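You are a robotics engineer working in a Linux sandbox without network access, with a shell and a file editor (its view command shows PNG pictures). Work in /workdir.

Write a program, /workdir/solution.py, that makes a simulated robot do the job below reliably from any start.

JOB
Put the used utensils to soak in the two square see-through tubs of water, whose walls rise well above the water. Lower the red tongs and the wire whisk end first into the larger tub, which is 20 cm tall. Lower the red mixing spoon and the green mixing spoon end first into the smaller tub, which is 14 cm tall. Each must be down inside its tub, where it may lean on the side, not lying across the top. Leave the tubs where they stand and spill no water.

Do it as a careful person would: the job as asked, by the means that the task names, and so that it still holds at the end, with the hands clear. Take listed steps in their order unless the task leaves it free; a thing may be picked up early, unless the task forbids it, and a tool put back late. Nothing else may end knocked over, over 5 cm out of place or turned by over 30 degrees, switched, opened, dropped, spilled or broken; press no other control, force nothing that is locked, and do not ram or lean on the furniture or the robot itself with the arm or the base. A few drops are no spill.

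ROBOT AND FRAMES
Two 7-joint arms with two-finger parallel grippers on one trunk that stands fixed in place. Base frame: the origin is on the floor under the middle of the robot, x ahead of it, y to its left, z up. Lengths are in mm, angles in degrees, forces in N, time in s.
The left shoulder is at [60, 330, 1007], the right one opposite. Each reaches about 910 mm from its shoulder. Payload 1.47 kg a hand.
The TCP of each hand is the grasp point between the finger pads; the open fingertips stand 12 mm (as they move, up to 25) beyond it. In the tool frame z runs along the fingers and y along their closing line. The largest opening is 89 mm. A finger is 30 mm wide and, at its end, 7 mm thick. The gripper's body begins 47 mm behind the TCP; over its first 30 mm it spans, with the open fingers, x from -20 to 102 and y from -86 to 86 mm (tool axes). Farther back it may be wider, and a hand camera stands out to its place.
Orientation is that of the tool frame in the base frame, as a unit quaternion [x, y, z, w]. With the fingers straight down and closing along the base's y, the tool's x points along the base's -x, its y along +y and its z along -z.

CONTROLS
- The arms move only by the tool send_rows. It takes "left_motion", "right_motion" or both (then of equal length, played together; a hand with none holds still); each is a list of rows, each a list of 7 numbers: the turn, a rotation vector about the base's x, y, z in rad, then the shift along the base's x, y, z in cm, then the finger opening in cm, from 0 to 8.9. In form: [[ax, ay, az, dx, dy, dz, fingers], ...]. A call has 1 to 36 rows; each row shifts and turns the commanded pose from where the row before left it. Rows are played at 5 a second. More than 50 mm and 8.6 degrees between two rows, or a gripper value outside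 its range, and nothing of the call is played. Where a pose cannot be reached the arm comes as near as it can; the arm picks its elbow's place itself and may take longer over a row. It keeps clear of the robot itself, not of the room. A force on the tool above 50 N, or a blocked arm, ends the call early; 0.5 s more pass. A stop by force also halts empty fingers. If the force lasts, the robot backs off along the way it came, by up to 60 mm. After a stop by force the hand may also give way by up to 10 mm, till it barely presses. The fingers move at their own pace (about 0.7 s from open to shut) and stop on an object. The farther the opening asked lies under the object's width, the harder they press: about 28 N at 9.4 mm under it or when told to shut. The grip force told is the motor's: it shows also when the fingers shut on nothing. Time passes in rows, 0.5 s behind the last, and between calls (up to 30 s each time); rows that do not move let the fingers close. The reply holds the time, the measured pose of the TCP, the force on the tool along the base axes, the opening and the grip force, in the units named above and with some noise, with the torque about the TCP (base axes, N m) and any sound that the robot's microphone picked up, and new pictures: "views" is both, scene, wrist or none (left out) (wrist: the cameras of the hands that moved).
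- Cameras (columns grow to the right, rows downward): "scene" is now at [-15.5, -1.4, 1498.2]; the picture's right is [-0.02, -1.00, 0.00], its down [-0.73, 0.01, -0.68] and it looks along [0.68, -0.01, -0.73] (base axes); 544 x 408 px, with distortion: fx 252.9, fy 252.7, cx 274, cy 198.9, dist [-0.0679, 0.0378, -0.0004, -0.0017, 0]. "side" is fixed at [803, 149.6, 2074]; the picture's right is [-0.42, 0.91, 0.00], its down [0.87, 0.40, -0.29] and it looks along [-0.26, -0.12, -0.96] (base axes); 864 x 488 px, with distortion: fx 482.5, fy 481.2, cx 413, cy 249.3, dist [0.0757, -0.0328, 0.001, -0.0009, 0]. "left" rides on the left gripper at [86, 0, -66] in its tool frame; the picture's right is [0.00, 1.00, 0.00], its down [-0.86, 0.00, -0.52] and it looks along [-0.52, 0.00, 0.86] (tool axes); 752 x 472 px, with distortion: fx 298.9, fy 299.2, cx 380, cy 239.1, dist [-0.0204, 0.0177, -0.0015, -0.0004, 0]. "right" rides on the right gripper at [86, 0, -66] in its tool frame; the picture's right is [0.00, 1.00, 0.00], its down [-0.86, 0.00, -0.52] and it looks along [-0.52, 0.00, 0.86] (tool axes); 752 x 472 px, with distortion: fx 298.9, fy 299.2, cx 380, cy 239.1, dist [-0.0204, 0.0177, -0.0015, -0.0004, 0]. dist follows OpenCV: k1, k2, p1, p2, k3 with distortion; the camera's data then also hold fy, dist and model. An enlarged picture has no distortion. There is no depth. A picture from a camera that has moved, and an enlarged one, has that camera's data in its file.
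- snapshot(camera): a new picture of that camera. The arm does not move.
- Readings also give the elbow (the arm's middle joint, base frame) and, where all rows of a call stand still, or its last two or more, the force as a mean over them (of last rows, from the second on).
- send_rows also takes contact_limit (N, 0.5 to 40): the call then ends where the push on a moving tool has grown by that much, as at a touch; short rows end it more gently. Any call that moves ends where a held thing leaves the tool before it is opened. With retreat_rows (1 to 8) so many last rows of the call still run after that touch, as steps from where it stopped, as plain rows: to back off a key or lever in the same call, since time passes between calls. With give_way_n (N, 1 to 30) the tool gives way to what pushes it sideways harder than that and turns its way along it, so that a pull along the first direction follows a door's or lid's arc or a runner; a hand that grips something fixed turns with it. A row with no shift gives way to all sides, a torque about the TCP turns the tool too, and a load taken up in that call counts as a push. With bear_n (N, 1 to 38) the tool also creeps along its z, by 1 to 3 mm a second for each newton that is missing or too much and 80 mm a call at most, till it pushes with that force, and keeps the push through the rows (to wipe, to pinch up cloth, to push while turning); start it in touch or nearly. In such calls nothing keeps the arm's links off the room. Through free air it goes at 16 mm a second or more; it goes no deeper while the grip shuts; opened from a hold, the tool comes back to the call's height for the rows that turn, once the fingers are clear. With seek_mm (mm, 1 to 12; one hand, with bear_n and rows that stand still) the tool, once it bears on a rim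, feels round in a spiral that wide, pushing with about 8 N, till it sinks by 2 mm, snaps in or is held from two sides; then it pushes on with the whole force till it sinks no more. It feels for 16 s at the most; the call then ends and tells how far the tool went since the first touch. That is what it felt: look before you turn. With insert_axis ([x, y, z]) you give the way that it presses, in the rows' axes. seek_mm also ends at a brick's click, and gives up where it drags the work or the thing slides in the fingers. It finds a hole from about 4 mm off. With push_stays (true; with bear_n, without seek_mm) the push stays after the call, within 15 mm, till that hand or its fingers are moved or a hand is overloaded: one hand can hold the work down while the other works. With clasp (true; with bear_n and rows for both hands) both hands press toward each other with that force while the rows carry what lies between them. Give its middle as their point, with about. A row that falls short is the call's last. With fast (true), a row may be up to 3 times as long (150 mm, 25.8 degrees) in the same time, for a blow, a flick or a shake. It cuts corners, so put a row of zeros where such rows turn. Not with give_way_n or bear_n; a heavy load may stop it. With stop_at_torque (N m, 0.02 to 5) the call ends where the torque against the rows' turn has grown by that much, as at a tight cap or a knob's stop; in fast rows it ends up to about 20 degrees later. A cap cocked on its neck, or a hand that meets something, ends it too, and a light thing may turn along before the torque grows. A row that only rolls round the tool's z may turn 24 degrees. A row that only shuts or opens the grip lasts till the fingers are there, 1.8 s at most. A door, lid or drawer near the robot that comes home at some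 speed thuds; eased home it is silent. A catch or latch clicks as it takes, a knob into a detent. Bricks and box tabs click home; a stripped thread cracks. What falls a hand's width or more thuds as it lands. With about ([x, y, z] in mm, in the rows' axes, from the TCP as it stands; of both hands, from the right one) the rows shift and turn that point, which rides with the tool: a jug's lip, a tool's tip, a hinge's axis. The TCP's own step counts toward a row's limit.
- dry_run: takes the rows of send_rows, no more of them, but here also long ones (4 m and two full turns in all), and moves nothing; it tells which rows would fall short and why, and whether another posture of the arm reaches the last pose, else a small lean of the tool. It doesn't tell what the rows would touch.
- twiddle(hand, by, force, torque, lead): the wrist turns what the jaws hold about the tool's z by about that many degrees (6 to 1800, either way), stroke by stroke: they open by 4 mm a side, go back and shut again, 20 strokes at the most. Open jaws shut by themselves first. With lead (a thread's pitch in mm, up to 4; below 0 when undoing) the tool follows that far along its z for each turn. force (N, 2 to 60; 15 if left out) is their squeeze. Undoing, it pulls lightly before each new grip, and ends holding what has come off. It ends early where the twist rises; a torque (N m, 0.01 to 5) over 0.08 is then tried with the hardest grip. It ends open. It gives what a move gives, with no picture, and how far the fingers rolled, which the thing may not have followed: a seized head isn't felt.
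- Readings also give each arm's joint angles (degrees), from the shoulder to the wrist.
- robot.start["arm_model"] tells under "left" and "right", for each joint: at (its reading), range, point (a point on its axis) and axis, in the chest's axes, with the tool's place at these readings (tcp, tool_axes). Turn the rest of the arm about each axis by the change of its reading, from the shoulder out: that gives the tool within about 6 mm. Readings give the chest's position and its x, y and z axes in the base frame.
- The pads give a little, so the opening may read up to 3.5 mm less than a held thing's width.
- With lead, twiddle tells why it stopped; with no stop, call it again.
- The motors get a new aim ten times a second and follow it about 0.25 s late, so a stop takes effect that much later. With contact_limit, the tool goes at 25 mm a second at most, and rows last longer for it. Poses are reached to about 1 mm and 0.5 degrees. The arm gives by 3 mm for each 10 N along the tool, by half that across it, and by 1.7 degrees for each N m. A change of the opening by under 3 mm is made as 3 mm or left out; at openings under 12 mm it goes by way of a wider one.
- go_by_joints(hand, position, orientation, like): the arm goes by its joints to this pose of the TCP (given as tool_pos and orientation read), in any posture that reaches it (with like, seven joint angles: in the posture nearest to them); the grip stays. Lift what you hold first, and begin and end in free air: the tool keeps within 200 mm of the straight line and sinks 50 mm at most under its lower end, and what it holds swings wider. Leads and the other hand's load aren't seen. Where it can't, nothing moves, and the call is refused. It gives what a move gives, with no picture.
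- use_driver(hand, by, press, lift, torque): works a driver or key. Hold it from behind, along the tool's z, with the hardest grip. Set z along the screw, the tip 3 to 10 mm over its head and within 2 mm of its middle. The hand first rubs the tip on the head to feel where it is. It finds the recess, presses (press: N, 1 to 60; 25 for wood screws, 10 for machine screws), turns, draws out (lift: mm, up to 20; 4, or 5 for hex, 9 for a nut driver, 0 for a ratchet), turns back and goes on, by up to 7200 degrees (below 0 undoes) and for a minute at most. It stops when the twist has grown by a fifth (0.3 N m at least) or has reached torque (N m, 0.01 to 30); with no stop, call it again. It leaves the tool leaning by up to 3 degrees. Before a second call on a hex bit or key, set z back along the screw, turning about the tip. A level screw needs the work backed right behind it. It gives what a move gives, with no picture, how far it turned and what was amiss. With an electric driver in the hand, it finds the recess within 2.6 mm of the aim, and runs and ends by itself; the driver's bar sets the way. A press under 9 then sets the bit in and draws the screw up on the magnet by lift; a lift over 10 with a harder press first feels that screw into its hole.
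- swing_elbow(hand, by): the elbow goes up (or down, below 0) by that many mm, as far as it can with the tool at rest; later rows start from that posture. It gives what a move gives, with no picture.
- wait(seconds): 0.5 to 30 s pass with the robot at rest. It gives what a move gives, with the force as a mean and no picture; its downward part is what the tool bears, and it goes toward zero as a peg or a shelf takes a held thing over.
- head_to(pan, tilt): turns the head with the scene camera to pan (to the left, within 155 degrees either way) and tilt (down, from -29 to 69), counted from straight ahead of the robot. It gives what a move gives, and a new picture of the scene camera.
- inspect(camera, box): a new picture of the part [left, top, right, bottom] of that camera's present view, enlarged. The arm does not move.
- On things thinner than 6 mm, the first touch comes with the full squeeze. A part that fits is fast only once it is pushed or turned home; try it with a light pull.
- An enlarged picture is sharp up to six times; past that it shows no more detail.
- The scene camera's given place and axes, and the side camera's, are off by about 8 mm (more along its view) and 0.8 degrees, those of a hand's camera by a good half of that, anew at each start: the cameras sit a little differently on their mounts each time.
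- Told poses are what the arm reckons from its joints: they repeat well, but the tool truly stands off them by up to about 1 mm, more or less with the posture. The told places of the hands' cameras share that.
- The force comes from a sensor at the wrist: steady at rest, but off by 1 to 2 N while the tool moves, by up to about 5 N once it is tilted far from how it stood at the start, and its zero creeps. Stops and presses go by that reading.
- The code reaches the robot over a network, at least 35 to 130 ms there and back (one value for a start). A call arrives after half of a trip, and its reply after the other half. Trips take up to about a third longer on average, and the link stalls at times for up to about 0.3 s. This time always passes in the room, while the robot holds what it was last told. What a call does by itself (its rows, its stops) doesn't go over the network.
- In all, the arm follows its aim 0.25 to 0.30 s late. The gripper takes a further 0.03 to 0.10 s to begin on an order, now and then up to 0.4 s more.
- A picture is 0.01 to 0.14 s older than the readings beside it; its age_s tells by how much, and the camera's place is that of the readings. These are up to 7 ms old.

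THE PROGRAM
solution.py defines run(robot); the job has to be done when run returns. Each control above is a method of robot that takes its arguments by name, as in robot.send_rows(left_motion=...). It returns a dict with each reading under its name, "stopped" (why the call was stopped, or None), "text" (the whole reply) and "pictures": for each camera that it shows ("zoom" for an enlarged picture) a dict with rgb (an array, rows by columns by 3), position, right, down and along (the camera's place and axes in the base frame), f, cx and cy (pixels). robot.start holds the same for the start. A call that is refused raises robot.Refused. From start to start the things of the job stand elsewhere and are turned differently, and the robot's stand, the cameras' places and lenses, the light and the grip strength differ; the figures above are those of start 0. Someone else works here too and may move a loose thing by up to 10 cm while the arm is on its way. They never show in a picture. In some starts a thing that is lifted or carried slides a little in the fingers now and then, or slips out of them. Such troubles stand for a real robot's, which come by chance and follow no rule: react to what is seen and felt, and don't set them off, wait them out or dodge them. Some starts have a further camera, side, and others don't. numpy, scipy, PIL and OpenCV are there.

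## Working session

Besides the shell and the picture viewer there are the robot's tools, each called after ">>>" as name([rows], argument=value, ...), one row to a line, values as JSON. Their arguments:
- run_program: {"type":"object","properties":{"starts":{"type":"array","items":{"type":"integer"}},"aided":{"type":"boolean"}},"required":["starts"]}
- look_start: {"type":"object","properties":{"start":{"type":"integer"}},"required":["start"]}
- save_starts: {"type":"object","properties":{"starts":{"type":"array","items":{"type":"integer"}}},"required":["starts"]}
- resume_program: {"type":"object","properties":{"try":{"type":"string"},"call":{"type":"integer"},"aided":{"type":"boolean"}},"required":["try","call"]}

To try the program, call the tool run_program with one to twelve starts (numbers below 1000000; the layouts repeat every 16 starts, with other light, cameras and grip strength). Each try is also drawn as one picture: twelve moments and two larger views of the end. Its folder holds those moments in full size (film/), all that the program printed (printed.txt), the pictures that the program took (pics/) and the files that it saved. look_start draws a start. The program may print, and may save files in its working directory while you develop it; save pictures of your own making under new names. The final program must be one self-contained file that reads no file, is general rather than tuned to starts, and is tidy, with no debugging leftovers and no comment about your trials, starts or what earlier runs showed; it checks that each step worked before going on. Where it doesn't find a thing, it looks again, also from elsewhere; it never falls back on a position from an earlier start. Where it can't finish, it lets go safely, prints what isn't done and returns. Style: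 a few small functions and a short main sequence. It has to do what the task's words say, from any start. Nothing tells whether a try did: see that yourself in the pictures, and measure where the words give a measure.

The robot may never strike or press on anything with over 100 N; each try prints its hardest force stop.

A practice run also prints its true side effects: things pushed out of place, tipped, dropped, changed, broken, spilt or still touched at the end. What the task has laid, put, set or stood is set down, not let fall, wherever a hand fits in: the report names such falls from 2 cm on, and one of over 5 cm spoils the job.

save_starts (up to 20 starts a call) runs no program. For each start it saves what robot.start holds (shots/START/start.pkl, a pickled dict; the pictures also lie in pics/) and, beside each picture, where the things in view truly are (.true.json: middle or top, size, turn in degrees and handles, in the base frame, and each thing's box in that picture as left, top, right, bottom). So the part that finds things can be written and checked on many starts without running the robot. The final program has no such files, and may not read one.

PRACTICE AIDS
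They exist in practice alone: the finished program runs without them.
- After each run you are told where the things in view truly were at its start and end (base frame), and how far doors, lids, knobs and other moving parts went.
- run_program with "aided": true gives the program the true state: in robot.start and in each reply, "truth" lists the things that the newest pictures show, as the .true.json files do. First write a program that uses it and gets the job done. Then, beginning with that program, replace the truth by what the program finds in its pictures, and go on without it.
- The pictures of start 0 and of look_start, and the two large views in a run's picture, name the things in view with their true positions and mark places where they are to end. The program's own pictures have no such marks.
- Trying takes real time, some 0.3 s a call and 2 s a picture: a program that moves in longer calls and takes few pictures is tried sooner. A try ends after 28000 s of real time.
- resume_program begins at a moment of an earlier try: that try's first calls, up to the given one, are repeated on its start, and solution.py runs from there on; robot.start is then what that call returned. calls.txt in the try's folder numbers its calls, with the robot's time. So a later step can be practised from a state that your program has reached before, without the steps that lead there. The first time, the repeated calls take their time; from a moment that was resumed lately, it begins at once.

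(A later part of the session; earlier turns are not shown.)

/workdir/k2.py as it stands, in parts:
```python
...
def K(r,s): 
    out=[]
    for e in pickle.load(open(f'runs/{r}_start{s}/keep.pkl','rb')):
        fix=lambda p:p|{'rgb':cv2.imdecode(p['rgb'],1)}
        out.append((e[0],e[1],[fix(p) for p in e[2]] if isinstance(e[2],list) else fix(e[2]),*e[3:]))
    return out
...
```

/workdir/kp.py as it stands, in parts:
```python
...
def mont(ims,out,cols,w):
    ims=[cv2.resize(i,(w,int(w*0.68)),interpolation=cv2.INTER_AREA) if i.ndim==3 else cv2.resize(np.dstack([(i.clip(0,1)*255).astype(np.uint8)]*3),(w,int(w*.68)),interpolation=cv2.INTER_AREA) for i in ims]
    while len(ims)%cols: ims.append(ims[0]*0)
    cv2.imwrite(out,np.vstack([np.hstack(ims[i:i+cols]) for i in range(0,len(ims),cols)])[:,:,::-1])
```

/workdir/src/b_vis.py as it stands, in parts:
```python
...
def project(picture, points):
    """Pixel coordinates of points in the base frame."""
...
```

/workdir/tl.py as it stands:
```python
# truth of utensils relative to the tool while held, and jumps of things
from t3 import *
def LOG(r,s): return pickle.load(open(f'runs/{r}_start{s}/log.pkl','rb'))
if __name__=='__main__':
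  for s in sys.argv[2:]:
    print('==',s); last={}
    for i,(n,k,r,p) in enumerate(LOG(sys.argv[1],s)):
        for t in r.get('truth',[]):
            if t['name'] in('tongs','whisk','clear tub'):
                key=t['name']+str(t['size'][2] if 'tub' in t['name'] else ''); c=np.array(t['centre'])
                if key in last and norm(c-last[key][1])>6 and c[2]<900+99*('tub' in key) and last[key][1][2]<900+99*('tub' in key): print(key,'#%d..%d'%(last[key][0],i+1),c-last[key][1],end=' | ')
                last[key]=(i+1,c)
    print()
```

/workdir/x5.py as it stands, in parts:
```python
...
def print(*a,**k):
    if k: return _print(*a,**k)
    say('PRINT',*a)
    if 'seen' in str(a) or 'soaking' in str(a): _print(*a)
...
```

```bash
cd /workdir && cat src/e_move.py src/f_job.py; cat x5.py mk.py s.sh k2.py
```

```text
# ---------------------------------------------------------------- moving

def call(robot, control, **arguments):
    try:
        return getattr(robot, control)(**arguments)
    except robot.Refused as refusal:
        raise Trouble(f"{control} was refused: {refusal}") from refusal


class Arm(Kinematics):
    """One arm with its hand: its readings and its moves."""

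    def __init__(self, robot, side, world):
        super().__init__(robot.start, side)
        self.robot, self.side, self.world = robot, side, world
        self.opening, self.camera_error = OPEN, np.eye(4)
        self.note(robot.start)

    def note(self, reply):
        """Take over the readings of a reply; tells what stopped the call early, if anything."""
        axes = Rotation.from_quat(reply[f"{self.side}_orientation"]).as_matrix()
        self.at = pose(reply[f"{self.side}_tool_pos"], axes)
        self.joints = np.radians(reply[f"{self.side}_joint angles"])
        self.width = reply[f"{self.side}_gripper_width"]
        self.hand = placed(self.at, hand_balls(self.width))
        self.world.solids[self.side] = np.vstack([self.links(self.joints[None])[1][0], self.hand])
        return reply.get("stopped")

    def rooms(self, joints, opening, name=None):
        """The least free room around the arm and the hand in each posture, one utensil left out."""
        tool, links = self.links(joints)
        but = [name, self.side]
        hand = placed(tool, hand_balls(opening))[:, ::2, None]
        own = norm(hand[..., :3] - links[:, None, :5, :3]) - hand[..., 3] - links[:, None, :5, 3]
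        return np.min([self.world.hand_room(tool, opening, but), self.world.room(links, but).min(1),
                       bottom(links[:, 1:]) - self.world.table, own.min((1, 2)) + 20], 0)

    def send(self, steps, **options):
        """Play steps (turn in rad, shift in mm); tells what stopped them early, if anything."""
        rows = [[*step[:3], *step[3:] / 10, self.opening / 10] for step in np.array(steps, float)]
        for first in range(0, len(rows), 36):
            motion = {f"{self.side}_motion": np.array(rows[first:first + 36]).tolist()}
            if stopped := self.note(call(self.robot, "send_rows", **motion, **options)):
                return stopped
        return None

    def follow(self, path, step=20, **options):
        """Move the tool through poses in even rows; tells what stopped it early, if anything."""
        starts = np.array([self.at, *path[:-1]])
        legs = np.c_[twist(starts, np.array(path)), (path - starts)[:, :3, 3]]
        counts = np.rint(np.maximum(norm(legs[:, :3]) * 280, norm(legs[:, 3:])) / step).astype(int).clip(1)
        return self.send(np.repeat(legs / counts[:, None], counts, 0), **options)

    def move(self, path, step=20):
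        """Move the tool through poses, and make sure that it got to the last."""
        stopped = self.follow(path, step)
        if stopped or norm((self.at - path[-1])[:3, 3]) > 8 or norm(twist(self.at, path[-1])) > 0.06:
            raise Trouble(f"the {self.side} hand did not get there: {stopped or 'out of reach'}")

    def touch(self, poses, force):
        """Go to a first pose, and slowly on to a second, until the tool meets this force; tells whether it did."""
        return bool(self.follow(poses[:1], 5, contact_limit=force + 0.5) or self.follow(poses[1:], 2, contact_limit=force))

    def fingers(self, opening):
        self.opening = opening
        self.send(np.zeros((3, 6)))

    def holds(self):
        return self.opening == 0 and self.width > 6

    def route(self, goal):
        """Postures that lead the empty hand to the goal posture through free air."""
        ends = np.array([self.joints, goal])
        least = min(20, self.rooms(ends, self.opening).min() - 4)
        floor = self.forward(ends)[0][:, 2, 3].min() - 100
        for count, spread in ((1, 0), (80, 0.3), (250, 0.6)):
            vias = ends[0] + [[0.3], [0.7]] * (goal - ends[0]) + RANDOM.normal(0, spread, (count, 1, 7))
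            vias = (vias + RANDOM.normal(0, spread / 2, vias.shape)).clip(JOINT_LOW, JOINT_HIGH)
            nodes = np.concatenate([np.tile(ends[0], (count, 1, 1)), vias, np.tile(goal, (count, 1, 1))], 1)
            legs = np.diff(nodes, axis=1)
            steps = (nodes[:, :3, None] + columns(np.linspace(0.05, 0.95, 10)) * legs[:, :, None]).reshape(-1, 7)
            room = np.minimum(self.rooms(steps, self.opening), self.forward(steps)[0][:, 2, 3] - floor)
            tight = cramped(room, 70, least).reshape(count, -1).mean(1)
            best = (6 * tight + norm(legs).sum(1) / 3).argmin()
            if tight[best] < (0.15 if spread < 0.5 else np.inf):
                return nodes[best, 1:] if spread else ends[1:]
        raise Trouble(f"there is no free way for the {self.side} arm")

    def travel(self, goal):
        """Go to a posture by the joints, in pieces short enough to keep to the route."""
        for node in self.route(goal):
            for joints in np.linspace(self.joints, node, int(np.abs(node - self.joints).max() / 1.2) + 2)[1:]:
                tool = self.forward(joints[None])[0][0]
                reply = call(self.robot, "go_by_joints", hand=self.side, position=tool[:3, 3].tolist(),
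                             orientation=Rotation.from_matrix(tool[:3, :3]).as_quat().tolist(),
                             like=np.degrees(joints).tolist())
                if stopped := self.note(reply):
                    raise Trouble(f"the {self.side} arm was stopped: {stopped}")

    def park(self):
        """Go aside, out of the other arm's way, with the camera toward the middle of the table."""
        if np.abs(self.joints - PARKED).max() > 0.15:
            self.travel(PARKED)

    def snapshot(self):
        picture = call(self.robot, "snapshot", camera=self.side)["pictures"][self.side]
        return remounted(picture, self.camera_error) | {"side": self.side, "fingers": self.hand[:FINGER_BALLS]}


# ---------------------------------------------------------------- finding things

VIEWPOINTS = [(480, 700), (660, 600), (700, 330), (520, 130), (720, -80), (680, -400), (480, -330)]
EYE_HEIGHT, GOOD_MATCH = 400, 0.42


def look_down(arms, place):
    """A picture from a hand's camera that looks straight down from as near over a place as it gets."""
    arm, idle = sorted(arms, key=lambda arm: norm(place[:2] - arm.points[0, :2]))
    idle.park()
    offsets = (RANDOM.normal(0, 1, (600, 3)) * RANDOM.uniform(0.3, 2, (600, 1))).clip((-5, -5, -1))
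    eyes = (*place[:2], arm.world.table + EYE_HEIGHT) + 50 * offsets
    cameras = pose(eyes) @ turn("z", RANDOM.uniform(0, 360, len(eyes))) @ turn("x", 180) @ shift(y=50)
    joints, reached = arm.inverse(cameras @ np.linalg.inv(CAMERA))
    costs = norm(offsets) ** 2 + (off_middle(joints) ** 12).sum(1) + norm(joints - arm.joints) / 3
    costs += cramped(arm.rooms(joints, OPEN), 80, 40)
    arm.travel(joints[draw(np.where(reached, 10 * costs, np.inf), 1)[0]])
    return arm.snapshot()


def survey(arms):
    return [look_down(arms, np.array(place)) for place in VIEWPOINTS]


def likely_places(arms, name):
    """Where to look for a thing: where it was last, then where new surveys of the table suggest."""
    world = arms[0].world
    yield middle_of(name, world.poses[name])
    for _ in range(2):
        pictures = survey(arms)
        allowed = well_seen(pictures, world)
        for _ in range(3):
            place = middle_of(name, locate(name, pictures, world, allowed)[0])
            allowed &= ~near(place, 130)
            yield place


def is_there(name, picture, world, frame, score):
    """Whether a match is good, is no better as another thing, and, for a utensil, lies outside the tubs."""
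    rivals = [other for other in UTENSILS | TUBS if other != name and cue_of(other) == cue_of(name)]
    if score < max([GOOD_MATCH] + [refine(other, [picture], frame)[1] for other in rivals]):
        return False
    return name in TUBS or all(norm(placed(frame, balls_of(name))[:, :2] - world.poses[tub][:2, 3]).min() > TUBS[tub].foot - 10
                               for tub in TUBS)


def find(arms, name):
    """Look for a thing on the table and note its pose; tells whether it was found."""
    world = arms[0].world
    for place in likely_places(arms, name):
        for _ in range(3):
            picture = look_down(arms, place)
            frame, score, shown = locate(name, [picture], world, near(place, 130))
            if not is_there(name, picture, world, frame, score):
                break
            place, last = middle_of(name, frame), place
            if shown > 0.85 and norm(place[:2] - last[:2]) < 80:
                world.found(name, frame)
                return True
    print(f"no {name} to be seen on the table")
    return False


def get_bearings(arms):
    """Find the table, the errors of the hands' cameras, the things of the job and what else stands there."""
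    world, pictures = arms[0].world, survey(arms)
    world.set_table(table_height(pictures))
    for name in ("green spoon", "red spoon", "tongs"):
        world.poses[name] = locate(name, pictures, world, well_seen(pictures, world))[0]
    errors, height = calibrate(pictures, world)
    world.set_table(height)
    for arm in arms:
        arm.camera_error = errors[arm.side]
    pictures = [remounted(picture, errors[picture["side"]]) for picture in pictures]
    allowed = well_seen(pictures, world)
    for name in sorted(TUBS, key=lambda name: -locate(name, pictures, world, allowed)[1]):
        world.poses[name] = locate(name, pictures, world, allowed)[0]
        allowed &= ~near(world.poses[name][:3, 3], 100)
    if not all(find(arms, name) for name in TUBS):
        raise Trouble("it is not safe to work without knowing where both tubs stand")
    world.poses["whisk"] = locate("whisk", pictures, world, allowed)[0]
    for name in UTENSILS:
        find(arms, name)
    world.solids["clutter"] = clutter(pictures, world)


class Watch:
    """Close views of a tub and the air over it, from the head and from the hand that is idle."""

    def __init__(self, idle, name, head_view):
        self.robot, self.world, self.name, self.tub = idle.robot, idle.world, name, UTENSILS[name].tub
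        middle, self.boxes = self.world.poses[self.tub][:3, 3] + (0, 0, TUBS[self.tub].height + 30), {}
        hand_view = taken_from(self.robot.start["pictures"][idle.side], idle.at @ CAMERA)
        for camera, view in (("scene", head_view), (idle.side, hand_view)):
            size = np.array(view["rgb"].shape[1::-1])
            half = (250 * pixels_per_mm(view, middle) * size / size[1]).clip(20, size / 2)
            centre = np.clip(project(view, middle), half, size - half)
            self.boxes[camera] = np.r_[centre - half, centre + half].astype(int).tolist()
        self.before = self.pictures()

    def pictures(self):
        return [call(self.robot, "inspect", camera=camera, box=box)["pictures"]["zoom"]
                for camera, box in self.boxes.items()]

    def changes(self):
        """Views of what is new, after making sure that the tub still stands where it stood."""
        pairs = list(zip(self.pictures(), self.before))
        water = carry(self.world.poses[self.tub], template(self.tub, 8)[0])
        if max(likeness(*pair, water) for pair in pairs) < 0.25:
            raise Trouble(f"the {self.tub} is not seen where it stood")
        return [change(*pair) for pair in pairs]

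    def hold(self, plan):
        """The hold as it is now, after any swing or slide in the fingers; slides within the cameras' errors don't count."""
        swing, slide = grid(np.arange(-100, 101, 2), np.arange(-80, 51, 5))
        holds = shift(-slide) @ plan.hold @ shift(z=18) @ turn("y", swing) @ shift(z=-18)
        along = np.arange(0, UTENSILS[self.name].length, 6)
        strings = placed(plan.arm.at @ np.linalg.inv(holds), columns(along, 0, *section(self.name, along)[1:]))
        beyond_fingers = ramp(along + slide[:, None] - plan.hold[0, 3], 20, 40)
        scores = np.array([matches(self.name, view, strings, beyond_fingers) for view in self.changes()])
        best = (scores.mean(0) - (swing / 400) ** 2 - (slide / 250) ** 2).argmax()
        if scores[:, best].max() < 0.2:
            raise Trouble(f"the {self.name} is not seen in the hand")
        return shift(slide[best].clip(-15, 15)) @ holds[best]

    def sees_it_soaking(self):
        """Whether the utensil stands in the tub; if so, its pose is noted."""
        frames = self.world.poses[self.tub] @ leanings(self.name, 10, np.arange(0, 180, 20))
        strings = placed(frames, balls_of(self.name))
        scores = np.array([matches(self.name, change(*pair), strings) for pair in zip(self.pictures(), self.before)])
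        best = scores.sum(0).argmax()
        if scores[:, best].mean() < 0.1:
            return False
        self.world.poses[self.name] = frames[best]
        return True


# ---------------------------------------------------------------- handling a utensil

def sees_handle(arm, name):
    """Whether the end of a utensil's handle lies where it should, as far as the hand's camera can tell."""
    _, height, radius = section(name, 10)
    end = carry(arm.world.poses[name], columns(np.c_[4:26:2], np.r_[-12:13:2], height + radius / 2))
    picture = halved(arm.snapshot())
    seen, cue = (layers([picture], cue, end).max(-1).mean() for cue in ("seen", cue_of(name)))
    return seen < 0.9 or cue > 0.2


def pick(plan):
    """Pinch a utensil on the table; returns the plan, fitted to the table's height as felt."""
    arm, name, world = plan.arm, plan.name, plan.arm.world
    tool = world.poses[name] @ plan.hold
    arm.fingers(plan.opening)
    arm.travel(plan.joints)
    arm.move(rises(tool, [70]))
    touched = arm.touch(rises(tool, (world.table_doubt + 5, -world.table_doubt - 5)), 3)
    rise = carry(arm.at, fingertips(arm.width))[:, 2].min() - world.table
    if not touched or rise > world.table_doubt:
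        raise Trouble(f"the fingers did not come down on the table beside the {name}")
    arm.move([shift(z=rise) @ tool])
    if name not in world.doubted and not sees_handle(arm, name):
        world.doubted.add(name)
        raise Trouble(f"the handle of the {name} is not where it was")
    arm.fingers(0)
    if not arm.holds():
        raise Trouble(f"the fingers missed the {name}")
    world.set_table(world.table + rise)
    world.table_doubt = 7
    return plan._replace(path=shift(z=rise) @ plan.path)


def lay_down(plan, path):
    """Take a held utensil along a path that ends on the table, and leave it there."""
    arm = plan.arm
    arm.follow(shift(z=6 - 30 * path[:, 2, 0]) @ path @ plan.hold)
    if arm.holds():
        arm.follow([shift(z=-10) @ path[-1] @ plan.hold], 2, contact_limit=4)
        arm.world.poses[plan.name] = path[-1]


def lower(plan, watch):
    """Lower a held utensil into its tub until it stands on the floor, and let it go."""
    arm, name, head = plan.arm, plan.name, head_of(plan.name)
    over, shunned, blocked = plan.path[-1], [], False
    for _ in range(9):
        if not arm.holds():
            raise Trouble(f"the {name} slipped out of the hand")
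        hold = watch.hold(plan)
        if blocked or norm(((arm.at @ np.linalg.inv(hold) - over) @ head)[:3, 3]) > 12:
            over, blocked = over_rim(name, plan_lowering(plan, hold, shunned)), False
            arm.move([over @ hold])
            continue
        top, depth = arm.at, TUBS[watch.tub].height + OVER_RIM
        try:
            blocked = not arm.touch(shift(z=np.array([30, -25]) - depth) @ top, 2) or (top - arm.at)[2, 3] < depth - 25
            if not blocked:
                watch.changes()
                arm.fingers(plan.opening)
                arm.world.poses[name] = shift(z=-depth) @ over
                return arm.move(retreats(arm.at))
            shunned.append(over)
        finally:
            if arm.holds():
                arm.move([top])
    raise Trouble(f"the {name} did not go down into the {watch.tub}")


def let_go(plan):
    """Open the hand and lift it clear; a utensil that is still held is first laid back where it was."""
    arm = plan.arm
    if arm.holds():
        tools = plan.path @ plan.hold
        nearest = (norm((tools - arm.at)[:, :3, 3]) + 200 * norm(twist(arm.at, tools))).argmin()
        lay_down(plan, np.array([*plan.path[nearest::-1], arm.world.poses[plan.name]]))
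    arm.fingers(plan.opening)
    arm.follow(rises(arm.at, [np.clip(arm.world.table + 350 - arm.at[2, 3], 0, HOVER)]))


def carry_out(plan, watch):
    """Do as planned with a utensil, and end with the hand empty and clear; tells whether all went well."""
    try:
        plan = pick(plan)
        if plan.to_tub:
            plan.arm.move(plan.path @ plan.hold)
            lower(plan, watch)
        else:
            lay_down(plan, plan.path)
            plan.arm.fingers(plan.opening)
        return True
    except Trouble as trouble:
        print(trouble)
        return False
    finally:
        let_go(plan)


# ---------------------------------------------------------------- the job

def soak(arms, tub, head_view):
    """Put a tub's utensils into it one by one; returns those that were then seen in it."""
    names, soaking = [name for name in UTENSILS if UTENSILS[name].tub == tub], {}
    for attempt in range(16):
        try:
            names = [name for name in names if find(arms, name)]
            if not names or not find(arms, tub):
                break
            for arm in arms:
                arm.park()
            plan = choose_plan(arms, names, easy=3 + attempt / 2)
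            watch = Watch(next(arm for arm in arms if arm is not plan.arm), plan.name, head_view)
            went_well = carry_out(plan, watch)
            plan.arm.park()
            soaking[plan.name] = plan.to_tub and watch.sees_it_soaking()
            if went_well and soaking[plan.name]:
                names.remove(plan.name)
        except Trouble as trouble:
            print(trouble)
    return [name for name in soaking if soaking[name] and name not in names]


def run(robot):
    world, done = World(), []
    arms = [Arm(robot, side, world) for side in ("left", "right")]
    try:
        head_view = call(robot, "head_to", pan=0, tilt=40)["pictures"]["scene"]
        get_bearings(arms)
        for tub in TUBS:
            done += soak(arms, tub, head_view)
    except Trouble as trouble:
        print(trouble)
    undone = [name for name in UTENSILS if name not in done]
    print("Not seen in their tubs: " + ", ".join(undone) if undone else "All four utensils are soaking.")
import time as _t, traceback as _tb
KEEP=[]; LY=None; LAST={}
def _err(name,F):
    if LY is None: return ''
    D=np.linalg.inv(tpose(LY,name))@F; a=np.degrees(np.arctan2(D[1,0],D[0,0]))
    if name in TUBS: a=(a+45)%90-45
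    return 'err %.0f %.0f %.0f'%(*(middle_of(name,F)-middle_of(name,tpose(LY,name)))[:2],a)
def _wrap(n,after):
    f=globals()[n]
    def g(*a,**k):
        r=f(*a,**k); after(r,*a,**k); return r
    globals()[n]=g
def _slim(p):
    return {k:(cv2.imencode('.jpg',v,[1,95])[1] if k=='rgb' else v) for k,v in p.items() if k!='cues'}
def _truth(): return SPY.log[-1][2].get('truth')
def _loc(r,name,P,w,al):
    say('LOCATE',name,len(P),'score %.2f shown %.2f'%r[1:],_err(name,r[0]))
_wrap('locate',_loc)
_wrap('survey',lambda P,a: KEEP.append(('survey','',[_slim(p) for p in P])))
_to=Arm.touch
def _touch(s,P,f):
    r=_to(s,P,f)
    if f==2: say('DOWN %+.0f'%(s.at[2,3]-P[0][2,3]+30),'' if r else 'free')
    return r
Arm.touch=_touch
_wrap('calibrate',lambda r,P,w: say('CALIB',w.table,'%.1f'%r[1]))
def _desc(G):
    z=G[:3,2]; c=G[:3,3]+z*20
    return 's%.0f t%.0f r%.0f %s'%(c[0],np.degrees(np.arcsin(z[0])),np.degrees(np.arctan2(z[1],-z[2])),'back' if G[0,0]<0 else 'front')
_wrap('choose_plan',lambda p,*a,**k: say('PLAN',p.name,p.arm.side,'tub' if p.to_tub else 'slide','%.1f'%p.cost,_desc(p.hold)))
_wrap('pick',lambda r,p: say('PICKED',p.name,'w',p.arm.width,'table %.1f'%p.arm.world.table))
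_wrap('likeness',lambda r,*a: r<.6 and say('LIKE %.2f'%r))
_wrap('plan_lowering',lambda F,p,h,s: say('LOWERING',p.name,'lean %.0f'%np.degrees(np.arccos(-F[2,0])),'turn %.0f'%np.degrees(norm(twist(p.arm.at,F@h))),'tool',(F@h)[:3,3],len(s)))
_cl=sees_handle
def sees_handle(arm,name):
    sn=arm.snapshot; box=[]
    def snap(): box.append(sn()); return box[0]
    arm.snapshot=snap; r=_cl(arm,name); del arm.snapshot
    KEEP.append(('lying',name,_slim(box[0]),arm.world.poses[name],arm.at,_truth())); return r
_wp=Watch.pictures
def _pictures(s):
    P=_wp(s); LAST['P']=P; return P
Watch.pictures=_pictures
_m=matches
def matches(*a):
    r=_m(*a); LAST.setdefault('S',[]).append(r); return r
_wh=Watch.hold
def _hold(s,p):
    LAST['S']=[]; h=None
    try:
        h=_wh(s,p); D=np.linalg.inv(p.hold)@h
        say('HOLD',p.name,'swing %.0f slide %.0f'%(np.degrees(np.arctan2(D[0,2],D[2,2])),(p.hold@shift(z=18)-h@shift(z=18))[0,3]),'S',np.max(LAST['S'],1)*100,'w',p.arm.width); return h
    finally: KEEP.append(('hold',p.name,[_slim(x) for x in LAST['P']+s.before],p.arm.at,p.hold,h,s.world.poses[s.tub],_truth()))
Watch.hold=_hold
_ws=Watch.sees_it_soaking
def _soaking(s):
    LAST['S']=[]; r=_ws(s); S=np.array(LAST['S']); say('SOAKING',s.name,r,S[:,S.sum(0).argmax()]*100)
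    KEEP.append(('soak',s.name,[_slim(x) for x in LAST['P']+s.before],s.world.poses.get(s.name),s.world.poses[s.tub],r,_truth())); return r
Watch.sees_it_soaking=_soaking
_print=print
def print(*a,**k):
    if k: return _print(*a,**k)
    say('PRINT',*a)
    if 'seen' in str(a) or 'soaking' in str(a): _print(*a)
_run=run
def run(robot):
    global LY; t0=_t.time()
    np.set_printoptions(suppress=True,precision=0,linewidth=200); robot=Spy(robot)
    if 'truth' in robot.start: LY=which(robot.start)
    try: _run(robot)
    except Exception:
        say(_tb.format_exc()); _print('CRASH',_tb.format_exc()[-300:])
    say('CPU %.0f wall %.0f'%(_t.process_time(),_t.time()-t0)); robot.save(); _pk.dump(KEEP,open('keep.pkl','wb'))
import sys,json
parts=[open(f'src/{n}.py').read() for n in sys.argv[2].split(',')] if len(sys.argv)>2 else None
import glob
src=''.join(parts or [open(f).read() for f in sorted(glob.glob('src/*.py'))])
x=sys.argv[1]
if x=='final': open('solution.py','w').write(src.rstrip()+'\n')
else: open('solution.py','w').write(src+'\n'+open('harness.py').read()+open('aid.py').read()+'LAY='+open('layouts.json').read()+'\n'+open(x).read())
#!/bin/bash
# summary of a run: s.sh 012 [starts]
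r=$1; shift; for d in $( [ $# = 0 ] && ls -d runs/${r}_start* || for s in "$@"; do echo runs/${r}_start$s; done ); do echo -n "${d#*start}: "; grep -v '^#' $d/dbg.txt | grep -vE 'LOCATE|PICKED|LIKE|CALIB|All four' | cut -c5-100 | sed -E 's/ spoon//; s/PLAN (..)[a-z]* (.)[a-z]* tub ([0-9.]+).*/| \1\/\2 \3/;  s/PLAN (..)[a-z]* (.)[a-z]* slide ([0-9.]+).*/| \1\/\2 slide \3/; s/HOLD [a-z]+ swing (\S+) slide (\S+).*/H\1,\2/; s/,-?0$//; s/LOWERING.*/L/; s/DOWN /D/; s/SOAKING [a-z]+ (.)[a-z]+ .*/\1/; s/PRINT the .* row ([0-9]+).*held thing.*/SLIP\1/; s/PRINT the handle.*/MOVED/; s/PRINT/!!/; s/CPU.*wall/|/' | tr '\n' ' ' | tr -s ' '; echo; done
from t3 import *
from kp import mont
def K(r,s): 
    out=[]
    for e in pickle.load(open(f'runs/{r}_start{s}/keep.pkl','rb')):
        fix=lambda p:p|{'rgb':cv2.imdecode(p['rgb'],1)}
        out.append((e[0],e[1],[fix(p) for p in e[2]] if isinstance(e[2],list) else fix(e[2]),*e[3:]))
    return out
def dots(im,p,pts,c=(255,255,0),r=3):
    for u,w in zip(*project(p,pts)): cv2.circle(im,(int(u),int(w)),r,c,-1)
    return im
```

```bash
cd /workdir && ./s.sh 014 101 102 103 104; ls runs/014_start101 runs/014_start101/film; cat runs/014_start101/dbg.txt | cut -c1-160 | tail -40; cat t3.py kp.py harness.py aid.py
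```

```text
101: | wh/l 2.5 SLIP12 F | wh/l 1.7 H2 D+0 T | to/l slide 3.1 | to/l 1.0 SLIP34 F !! no tongs to be seen on the table | re/l 0.2 H-2 D+4 T | gr/r 1.3 H-4 D-14 T !! Not seen in their tubs: tongs | 1284 
102: | to/r 1.3 H0 D+5 T | wh/l 3.1 MOVED F !! there is no way to do it !! there is no way to do it !! there is no way to do it !! there is no way to do it !! there is no way to do it !! there is no way to do it !! there is no way to do it !! there is no way to do it !! there is no way to do it !! there is no way to do it !! there is no way to do it !! there is no way to do it !! there is no way to do it !! there is no way to do it | re/l 1.2 H-6,10 L H-4 L H-6,5 D+2 T | gr/r 0.4 H-0 D+2 T !! Not seen in their tubs: whisk | 1071 
103: | to/l slide 2.1 !! the fingers missed the tongs | to/l slide 1.3 | to/l 1.3 H-4 L H-4 D+6 T | wh/l 2.0 SLIP22 F | wh/l 2.6 H-2 D+5 T | re/r 0.8 H6 L H10 D-9 T !! no small tub to be seen on the table !! Not seen in their tubs: green | 1253 
104: | to/l 1.9 H-4,5 L H-4,5 D+2 T | wh/l slide 2.3 | wh/l 1.8 SLIP23 F | wh/l slide 4.1 | wh/l 2.0 H-4 L H-4 D-2 T | re/r 0.9 SLIP16 F !! there is no way to do it !! there is no way to do it !! there is no way to do it !! there is no way to do it !! there is no way to do it !! there is no way to do it !! there is no way to do it !! there is no way to do it !! there is no way to do it !! there is no way to do it !! there is no way to do it !! there is no way to do it !! there is no way to do it !! there is no way to do it !! there is no way to do it !! Not seen in their tubs: red, green spoon | 1318 
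runs/014_start101:
calls.txt
dbg.txt
film
film.png
keep.pkl
log.pkl
pics
printed.txt
solution.py

runs/014_start101/film:
00_0s.png
01_20s.png
02_43s.png
03_67s.png
04_112s.png
05_143s.png
06_195s.png
07_260s.png
08_305s.png
09_377s.png
10_443s.png
11_549s.png
#244 go_by_joints right t=488.2 p=[512.5, -292.8, 1165.4] F=[-0.1, -0.3, -0.4] T=[0.06, -0.01, -0.01] w=88.8/0.0 q=[-17, -7, -2, 104, 46, 90, -65] dq=2
#245 go_by_joints right t=490.0 p=[447.9, -478.1, 1301.9] F=[-0.3, -0.5, -0.7] T=[0.1, -0.02, -0.03] w=88.8/0.1 q=[-54, 6, -2, 90, 80, 127, -104] dq=2
    PLAN green spoon right tub 1.3 s70 t0 r0 back
#246 inspect {'camera': 'scene', 'box': [191, 106, 424, 281]}
#247 inspect {'camera': 'left', 'box': [244, 102, 568, 305]}
#248 send_rows right t=494.8 p=[448.1, -477.9, 1301.5] F=[-0.3, -0.4, -0.4] T=[0.05, 0.0, -0.05] w=47.9/0.1 q=[-54, 6, -2, 90, 80, 127, -104]
#249 go_by_joints right t=496.9 p=[541.7, -452.7, 1172.6] F=[0.0, -0.3, -0.4] T=[0.08, 0.0, 0.01] w=47.9/0.1 q=[-39, 20, 0, 72, 53, 115, -41] dq=2
#250 go_by_joints right t=499.8 p=[629.5, -429.1, 1064.4] F=[0.1, -0.3, -0.2] T=[0.06, 0.01, -0.01] w=47.9/0.1 q=[-20, 34, -2, 56, 28, 104, 21] dq=1
#251 go_by_joints right t=501.8 p=[729.0, -376.5, 1006.8] F=[-0.2, -0.2, -0.7] T=[0.02, -0.03, -0.01] w=47.9/0.0 q=[-2, 50, -6, 37, 4, 94, 83] dq=3
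#252 send_rows right t=503.1 p=[728.4, -376.4, 957.1] F=[-0.1, -0.1, 0.1] T=[0.01, -0.02, 0.0] w=47.9/0.0 q=[-1, 45, -6, 53, 4, 82, 82]
#253 send_rows right t=506.1 p=[728.5, -376.9, 898.1] F=[0.0, -0.2, -0.1] T=[0.03, 0.0, 0.0] w=47.9/0.1 q=[-2, 45, -3, 64, 2, 71, 84]
#254 send_rows right t=508.7 p=[729.1, -377.2, 883.3] F=[-0.4, -0.1, 0.4] T=[0.0, -0.03, -0.01] w=47.9/0.0 q=[-2, 46, -3, 64, 2, 70, 83] STOP stopped in row 10 
#255 send_rows right t=509.6 p=[728.6, -376.0, 886.1] F=[-0.5, 0.2, -0.3] T=[-0.03, -0.07, -0.01] w=47.9/0.1 q=[-2, 45, -3, 65, 2, 70, 83]
#256 snapshot {'camera': 'right'}
#257 send_rows right t=511.3 p=[728.6, -376.1, 886.4] F=[-0.2, 0.3, 0.1] T=[-0.05, -0.03, -0.01] w=19.9/21.8 q=[-2, 45, -3, 65, 2, 70, 83]
    PICKED green spoon w 19.9 table 860.3
#258 send_rows right t=519.1 p=[742.2, -197.5, 1118.7] F=[-0.3, 0.2, -1.6] T=[-0.05, -0.12, -0.04] w=19.9/22.0 q=[43, 15, -28, 102, -104, 33, 115]
#259 send_rows right t=522.3 p=[628.5, -98.6, 1227.7] F=[-0.3, 0.5, -1.2] T=[-0.04, -0.06, -0.07] w=19.3/21.8 q=[55, 2, -16, 103, -86, 62, 95]
#260 inspect {'camera': 'scene', 'box': [191, 106, 424, 281]}
#261 inspect {'camera': 'left', 'box': [244, 102, 568, 305]}
    HOLD green spoon swing -4 slide 0 S [-5. 42.] w 19.3
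#262 send_rows right t=529.5 p=[629.2, -98.5, 1082.1] F=[-0.1, 0.4, -1.4] T=[-0.05, -0.07, -0.07] w=19.3/21.9 q=[53, 9, -14, 114, -95, 61, 116]
#263 send_rows right t=534.9 p=[629.5, -98.7, 1039.2] F=[-0.2, 0.6, -0.2] T=[-0.07, -0.1, -0.06] w=19.3/21.8 q=[57, 13, -19, 116, -96, 60, 122] STOP stopped in 
    DOWN -14 
#264 inspect {'camera': 'scene', 'box': [191, 106, 424, 281]}
#265 inspect {'camera': 'left', 'box': [244, 102, 568, 305]}
    LIKE 0.22
#266 send_rows right t=536.8 p=[629.4, -98.8, 1039.2] F=[-0.4, 0.7, -0.5] T=[-0.06, -0.07, -0.08] w=47.9/0.0 q=[57, 13, -19, 116, -96, 60, 122]
#267 send_rows right t=538.9 p=[566.0, -69.1, 1111.1] F=[-0.2, 0.6, -0.6] T=[-0.06, -0.08, -0.09] w=47.9/0.1 q=[62, 2, -13, 118, -90, 70, 112]
#268 send_rows right t=540.1 p=[566.2, -69.2, 1111.0] F=[-0.2, 0.4, -0.6] T=[-0.06, -0.08, -0.08] w=47.9/0.0 q=[62, 2, -13, 118, -90, 70, 112]
#269 send_rows right t=541.7 p=[570.7, -59.2, 1209.1] F=[-0.2, 0.5, -1.0] T=[-0.08, -0.14, -0.08] w=47.9/0.1 q=[61, 0, -12, 108, -85, 72, 98]
#270 go_by_joints right t=543.6 p=[479.7, -396.3, 1293.1] F=[-0.3, 0.2, -0.4] T=[-0.07, -0.06, -0.02] w=47.9/0.0 q=[25, -24, -10, 99, -42, 84, 58] dq=1
#271 go_by_joints right t=545.4 p=[406.4, -359.5, 1195.7] F=[0.1, -0.3, -0.5] T=[0.04, 0.01, -0.01] w=47.9/0.0 q=[5, -20, -10, 99, 2, 101, 10] dq=0
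#272 go_by_joints right t=547.2 p=[381.3, -291.5, 1255.9] F=[-0.2, -0.2, 0.3] T=[0.0, -0.03, -0.05] w=47.9/0.0 q=[-14, -17, -11, 98, 46, 117, -39] dq=1
#273 go_by_joints right t=549.3 p=[447.7, -478.3, 1301.4] F=[-0.3, -0.4, -0.5] T=[0.07, -0.01, -0.04] w=47.9/0.0 q=[-55, 6, -1, 90, 80, 127, -104] dq=1
#274 inspect {'camera': 'scene', 'box': [191, 106, 424, 281]}
#275 inspect {'camera': 'left', 'box': [244, 102, 568, 305]}
    SOAKING green spoon True [69. 49.]
    PRINT Not seen in their tubs: tongs
    CPU 169 wall 1284
import json,pickle,time,sys,glob
exec(''.join(open(f).read() for f in sorted(glob.glob('src/*.py'))))
np.set_printoptions(suppress=True,precision=0,linewidth=200)
LAY=json.load(open('layouts.json')); exec(open('aid.py').read())
st=pickle.load(open('shots/0/start.pkl','rb'))
for h in('left','right'): st[h+'_joint angles']=np.degrees(PARKED)
class R: start=st
def describe(G):
    z=G[:3,2]; c=G[:3,3]+z*20
    return 's%3.0f t%3.0f r%3.0f %s'%(c[0],np.degrees(np.arcsin(z[0])),np.degrees(np.arctan2(z[1],-z[2])),'back ' if G[0,0]<0 else 'front')
def setup(s):
    l=LAY[str(s)]; w=World(); w.table=860; w.poses={n:tpose(l,n) for n in [*UTENSILS,*TUBS]}; [w.found(n,F) for n,F in list(w.poses.items())]
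    return w,[Arm(R,h,w) for h in('left','right')]
if __name__=='__main__':
  for s in map(int,sys.argv[1:]):
    w,arms=setup(s)
    for i,name in enumerate(UTENSILS):
        t0=time.time(); A=arms[i//2:i//2+1]; p=best_plan(plan_soak,A,name); out=f'{s:2d} {name[:5]} %.1f'%p.cost
        if p.cost>3:
            q=best_plan(plan_slide,A,name); out+=' slide %.1f'%q.cost
            if q.cost<p.cost-.5:
                D=np.linalg.inv(w.poses[name])@q.path[-1]
                out+=' [%s lift %.0f d %.0f yaw %.0f]'%(describe(q.hold),q.path[0][2,3]-860,norm(((w.poses[name]-q.path[-1])@shift(140))[:3,3]),np.degrees(np.arctan2(D[1,0],D[0,0])))
                w.poses[name]=q.path[-1]; p=best_plan(plan_soak,A,name)
        if not np.isfinite(p.cost): print(out,'NONE'); w.poses.pop(name); continue
        F=shift(z=-TUBS[UTENSILS[name].tub].height-OVER_RIM)@p.path[-1]; T=F@p.hold
        print(out+' | %.1f %s l%2.0f p%2.0f %.0fs'%(p.cost,describe(p.hold),np.degrees(np.arccos(-F[2,0])),np.degrees(np.arcsin(-T[2,2])),time.time()-t0),flush=True)
        w.poses[name]=F
import pickle,cv2,numpy as np,glob
def keep(s,r='007'): return pickle.load(open(f'runs/{r}_start{s}/keep.pkl','rb'))
def mont(ims,out,cols,w):
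    ims=[cv2.resize(i,(w,int(w*0.68)),interpolation=cv2.INTER_AREA) if i.ndim==3 else cv2.resize(np.dstack([(i.clip(0,1)*255).astype(np.uint8)]*3),(w,int(w*.68)),interpolation=cv2.INTER_AREA) for i in ims]
    while len(ims)%cols: ims.append(ims[0]*0)
    cv2.imwrite(out,np.vstack([np.hstack(ims[i:i+cols]) for i in range(0,len(ims),cols)])[:,:,::-1])
import pickle as _pk, json as _js
DEBUG={}
class Spy:
    def __init__(s,robot):
        s._r=robot; s.start=robot.start; s.Refused=robot.Refused; s.log=[]; s.f=open('dbg.txt','w'); global SPY; SPY=s
    def __getattr__(s,n):
        def f(**k):
            try: rep=getattr(s._r,n)(**k)
            except s._r.Refused as e:
                s.say('REFUSED',n,str(e)[:300]); raise
            r={a:b for a,b in rep.items() if a!='pictures'}; s.log.append((n,k,r,list(rep.get('pictures',{}))))
            h=k.get('hand') or ('left' if 'left_motion' in k else 'right' if 'right_motion' in k else None)
            t=f'#{len(s.log)} {n} '
            if h and h+'_tool_pos' in rep:
                t+=f"{h} t={rep['time']} p={rep[h+'_tool_pos']} F={rep[h+'_force']} T={rep[h+'_wrist_torque']} w={rep[h+'_gripper_width']}/{rep[h+'_finger_force']} q={np.round(rep[h+'_joint angles']).astype(int).tolist()}"
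                if 'like' in k: t+=f" dq={np.abs(np.array(k['like'])-rep[h+'_joint angles']).max():.0f}"
            else: t+=str({a:b for a,b in k.items()})[:100]
            if rep.get('stopped'): t+=' STOP '+str(rep['stopped'])
            for a in rep:
                if 'sound' in a or 'heard' in a: t+=f' {a}={rep[a]}'
            s.say(t); return rep
        return f
    def say(s,*a): print(*a,file=s.f,flush=True)
    def save(s): _pk.dump(s.log,open('log.pkl','wb'))
def say(*a): SPY.say('   ',*a)
def tpose(l,name):
    k=name.split()[0]; x,y,a=l[k]; M=shift(x,y,860)@turn('z',a)
    if name in TUBS: return M
    if name=='tongs': return M@shift(-147,-13,0)
    return M@shift(-UTENSILS[name].length/2)
def which(start):
    best=(1e9,)
    for k,l in LAY.items():
        P=np.array([v[:2] for v in l.values()]); e=0
        for t in start['truth']:
            if t['name'] in('tongs','whisk','mixing spoon'): e+=np.linalg.norm(P-t['centre'][:2],axis=1).min()
        best=min(best,(e,k))
    return LAY[best[1]]
CEN={'tongs':(147,0,15),'whisk':(146,0,28),'red spoon':(130,0,9),'green spoon':(130,0,9)}
def centre_of(name,F): return carry(F,np.array([CEN[name]],float))[0]
def tfind(rep,name,near):
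    c=[t for t in rep.get('truth',[]) if t['name']==('mixing spoon' if 'spoon' in name else 'clear tub' if 'tub' in name else name)]
    if name in TUBS: c=[t for t in c if t['size'][2]==TUBS[name].height]
    return min(c,key=lambda t:np.linalg.norm(t['centre']-near)) if c else None
```

```bash
cd /workdir && grep -v '^#' runs/014_start101/dbg.txt | sed -n 12,80p | cut -c1-150; grep -n "STOP" runs/014_start101/dbg.txt | cut -c1-260; python3 tl.py 014 101; cat runs/014_start101/printed.txt | cut -c1-300 | tail -20
```

```text
    LOCATE tongs 1 score 0.62 shown 1.00 err 2 3 1
    LOCATE whisk 1 score 0.83 shown 1.00 err 1 -3 0
    LOCATE red spoon 1 score 0.83 shown 1.00 err -4 -0 -1
    LOCATE green spoon 1 score 0.82 shown 1.00 err -2 5 -0
    LOCATE tongs 1 score 0.65 shown 1.00 err 2 2 1
    LOCATE whisk 1 score 0.85 shown 1.00 err 2 -4 0
    LOCATE large tub 1 score 0.78 shown 1.00 err 1 -1 0
    PLAN whisk left tub 2.5 s39 t25 r0 front
    PICKED whisk w 23.5 table 860.5
    PRINT the left hand did not get there: stopped in row 12 (left hand): the held thing left the tool; the commanded pose is now the measured one
    SOAKING whisk False [-15.  10.]
    LOCATE tongs 1 score 0.64 shown 1.00 err 2 2 1
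    LOCATE whisk 1 score 0.78 shown 0.94 err 17 14 -4
    LOCATE large tub 1 score 0.79 shown 1.00 err 1 -0 -0
    PLAN whisk left tub 1.7 s55 t30 r0 front
    PICKED whisk w 22.7 table 860.5
    HOLD whisk swing 2 slide 0 S [46. 54.] w 22.7
    DOWN +0 
    LIKE 0.54
    SOAKING whisk True [ 7. 77.]
    LOCATE tongs 1 score 0.61 shown 0.99 err 1 3 1
    LOCATE large tub 1 score 0.69 shown 1.00 err -0 1 1
    PLAN tongs left slide 3.1 s49 t-22 r13 back
    PICKED tongs w 16.0 table 860.2
    LOCATE tongs 1 score 0.66 shown 0.97 err -40 163 98
    LOCATE large tub 1 score 0.50 shown 1.00 err -1 -0 0
    PLAN tongs left tub 1.0 s49 t10 r0 back
    PICKED tongs w 15.7 table 860.6
    PRINT the left hand did not get there: stopped in row 34 (left hand): the held thing left the tool; the commanded pose is now the measured one
    SOAKING tongs False [-15.  -9.]
    LOCATE tongs 1 score 0.20 shown 1.00 err 40 208 67
    LOCATE tongs 7 score 0.15 shown 1.00 err 34 210 63
    LOCATE tongs 1 score 0.20 shown 0.94 err 29 227 -111
    LOCATE tongs 7 score 0.13 shown 1.00 err 112 319 -129
    LOCATE tongs 1 score 0.25 shown 0.90 err 22 219 -112
    LOCATE tongs 7 score 0.06 shown 1.00 err 4 76 103
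    LOCATE tongs 1 score 0.17 shown 1.00 err 49 204 71
    LOCATE tongs 7 score 0.24 shown 1.00 err 40 212 67
    LOCATE tongs 1 score 0.17 shown 1.00 err 24 241 -109
    LOCATE tongs 7 score 0.12 shown 1.00 err 107 324 -125
    LOCATE tongs 1 score 0.24 shown 0.85 err 26 227 -112
    LOCATE tongs 7 score 0.07 shown 1.00 err -36 49 81
    LOCATE tongs 1 score 0.16 shown 1.00 err 48 205 71
    PRINT no tongs to be seen on the table
    LOCATE red spoon 1 score 0.82 shown 1.00 err -3 1 -0
    LOCATE green spoon 1 score 0.83 shown 1.00 err -2 4 -0
    LOCATE small tub 1 score 0.85 shown 1.00 err -4 4 -0
    PLAN red spoon left tub 0.2 s59 t20 r0 back
    PICKED red spoon w 21.6 table 860.7
    HOLD red spoon swing -2 slide 0 S [38. 50.] w 21.6
    DOWN +4 
    LIKE 0.58
    SOAKING red spoon True [24. 71.]
    LOCATE green spoon 1 score 0.81 shown 1.00 err -1 4 -0
    LOCATE small tub 1 score 0.60 shown 1.00 err -1 4 2
    PLAN green spoon right tub 1.3 s70 t0 r0 back
    PICKED green spoon w 19.9 table 860.3
    HOLD green spoon swing -4 slide 0 S [-5. 42.] w 19.3
    DOWN -14 
    LIKE 0.22
    SOAKING green spoon True [69. 49.]
    PRINT Not seen in their tubs: tongs
    CPU 169 wall 1284
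71:#52 send_rows left t=118.9 p=[591.2, 575.9, 887.3] F=[0.1, 0.1, 0.6] T=[0.05, 0.05, -0.01] w=50.7/0.3 q=[-36, 34, 3, 84, 22, 74, -122] STOP stopped in row 21 (left hand): the force on the tool changed by as much as was asked; the commanded pose now lies on 
76:#56 send_rows left t=124.2 p=[614.1, 556.0, 990.3] F=[-0.2, 0.0, 0.2] T=[0.0, -0.03, 0.0] w=0.0/15.9 q=[-25, 17, 2, 94, 5, 60, -117] STOP stopped in row 12 (left hand): the held thing left the tool; the commanded pose is now the measured one
102:#76 send_rows left t=184.2 p=[615.0, 578.0, 887.4] F=[0.0, -0.1, 0.5] T=[0.0, 0.0, 0.0] w=51.2/0.1 q=[-37, 44, 6, 69, 23, 83, -124] STOP stopped in row 10 (left hand): the force on the tool changed by as much as was asked; the commanded pose now lies on th
114:#86 send_rows left t=214.2 p=[591.0, 131.8, 1110.8] F=[0.6, 0.4, 0.0] T=[0.0, -0.04, -0.04] w=22.7/21.1 q=[6, -10, 23, 126, -86, 36, -71] STOP stopped in row 17 (left hand): the force on the tool changed by as much as was asked; the commanded pose now lies
147:#113 send_rows left t=271.6 p=[763.5, 277.1, 893.1] F=[-0.2, 0.0, 0.9] T=[0.02, 0.02, -0.01] w=54.9/0.0 q=[0, 36, 2, 88, 19, 35, -11] STOP stopped in row 9 (left hand): the force on the tool changed by as much as was asked; the commanded pose now lies on t
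153:#118 send_rows left t=280.5 p=[626.4, 520.4, 899.9] F=[0.5, 0.4, 0.1] T=[0.09, 0.02, 0.06] w=16.0/22.2 q=[28, 24, -45, 114, -2, 30, 78] STOP stopped in row 3 (left hand): the force on the tool changed by as much as was asked; the commanded pose now lies on
180:#142 send_rows left t=326.6 p=[632.7, 530.1, 884.6] F=[-0.2, -0.2, 0.7] T=[0.02, -0.03, -0.02] w=55.2/0.0 q=[-20, 33, -3, 84, 12, 66, 66] STOP stopped in row 10 (left hand): the force on the tool changed by as much as was asked; the commanded pose now lies
185:#146 send_rows left t=336.3 p=[686.4, 341.9, 1207.6] F=[0.1, -0.2, -0.3] T=[0.04, -0.03, 0.0] w=0.0/17.9 q=[7, -2, 0, 105, -64, 37, 77] STOP stopped in row 34 (left hand): the held thing left the tool; the commanded pose is now the measured one heard=thud,
278:#219 send_rows left t=443.0 p=[427.5, -244.1, 887.3] F=[-0.2, 0.4, 0.9] T=[0.05, 0.01, -0.01] w=48.4/0.2 q=[58, 39, 7, 78, -26, 56, -105] STOP stopped in row 11 (left hand): the force on the tool changed by as much as was asked; the commanded pose now lies
289:#228 send_rows left t=468.6 p=[514.8, -113.2, 1069.1] F=[0.4, 0.0, 0.1] T=[-0.04, -0.02, -0.08] w=21.6/22.0 q=[24, 4, 21, 115, 83, 16, -114] STOP stopped in row 16 (left hand): the force on the tool changed by as much as was asked; the commanded pose now l
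321:#254 send_rows right t=508.7 p=[729.1, -377.2, 883.3] F=[-0.4, -0.1, 0.4] T=[0.0, -0.03, -0.01] w=47.9/0.0 q=[-2, 46, -3, 64, 2, 70, 83] STOP stopped in row 10 (right hand): the force on the tool changed by as much as was asked; the commanded pose now lies
332:#263 send_rows right t=534.9 p=[629.5, -98.7, 1039.2] F=[-0.2, 0.6, -0.2] T=[-0.07, -0.1, -0.06] w=19.3/21.8 q=[57, 13, -19, 116, -96, 60, 122] STOP stopped in row 24 (right hand): the force on the tool changed by as much as was asked; the commanded pose n
== 101
whisk #55..56 [16. 14.  0.] | tongs #115..116 [ 0. 18.  1.] | tongs #116..117 [-46. 150.   0.] | tongs #118..119 [28.  1. -1.] | tongs #144..145 [-13.  -1.   0.] | 
no tongs to be seen on the table
Not seen in their tubs: tongs
```

```bash
cd /workdir && cat > t30.py <<'E'
from k2 import *
ks=K('014',101)
print([(e[0],e[1]) for e in ks])
sv=[e for e in ks if e[0]=='survey']
ims=[]
for p in sv[1][2][:3]:
    u,v=project(p,np.array([727,513,890.]))
    ims.append(p['rgb'])
mont(ims+[cv2.imread('runs/014_start101/film/11_549s.png')[:,:,::-1]],'my/a.png',2,700)
E
python3 t30.py
```

```text
[('survey', ''), ('lying', 'whisk'), ('soak', 'whisk'), ('lying', 'whisk'), ('hold', 'whisk'), ('soak', 'whisk'), ('lying', 'tongs'), ('lying', 'tongs'), ('soak', 'tongs'), ('survey', ''), ('survey', ''), ('lying', 'red spoon'), ('hold', 'red spoon'), ('soak', 'red spoon'), ('lying', 'green spoon'), ('hold', 'green spoon'), ('soak', 'green spoon')]
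```

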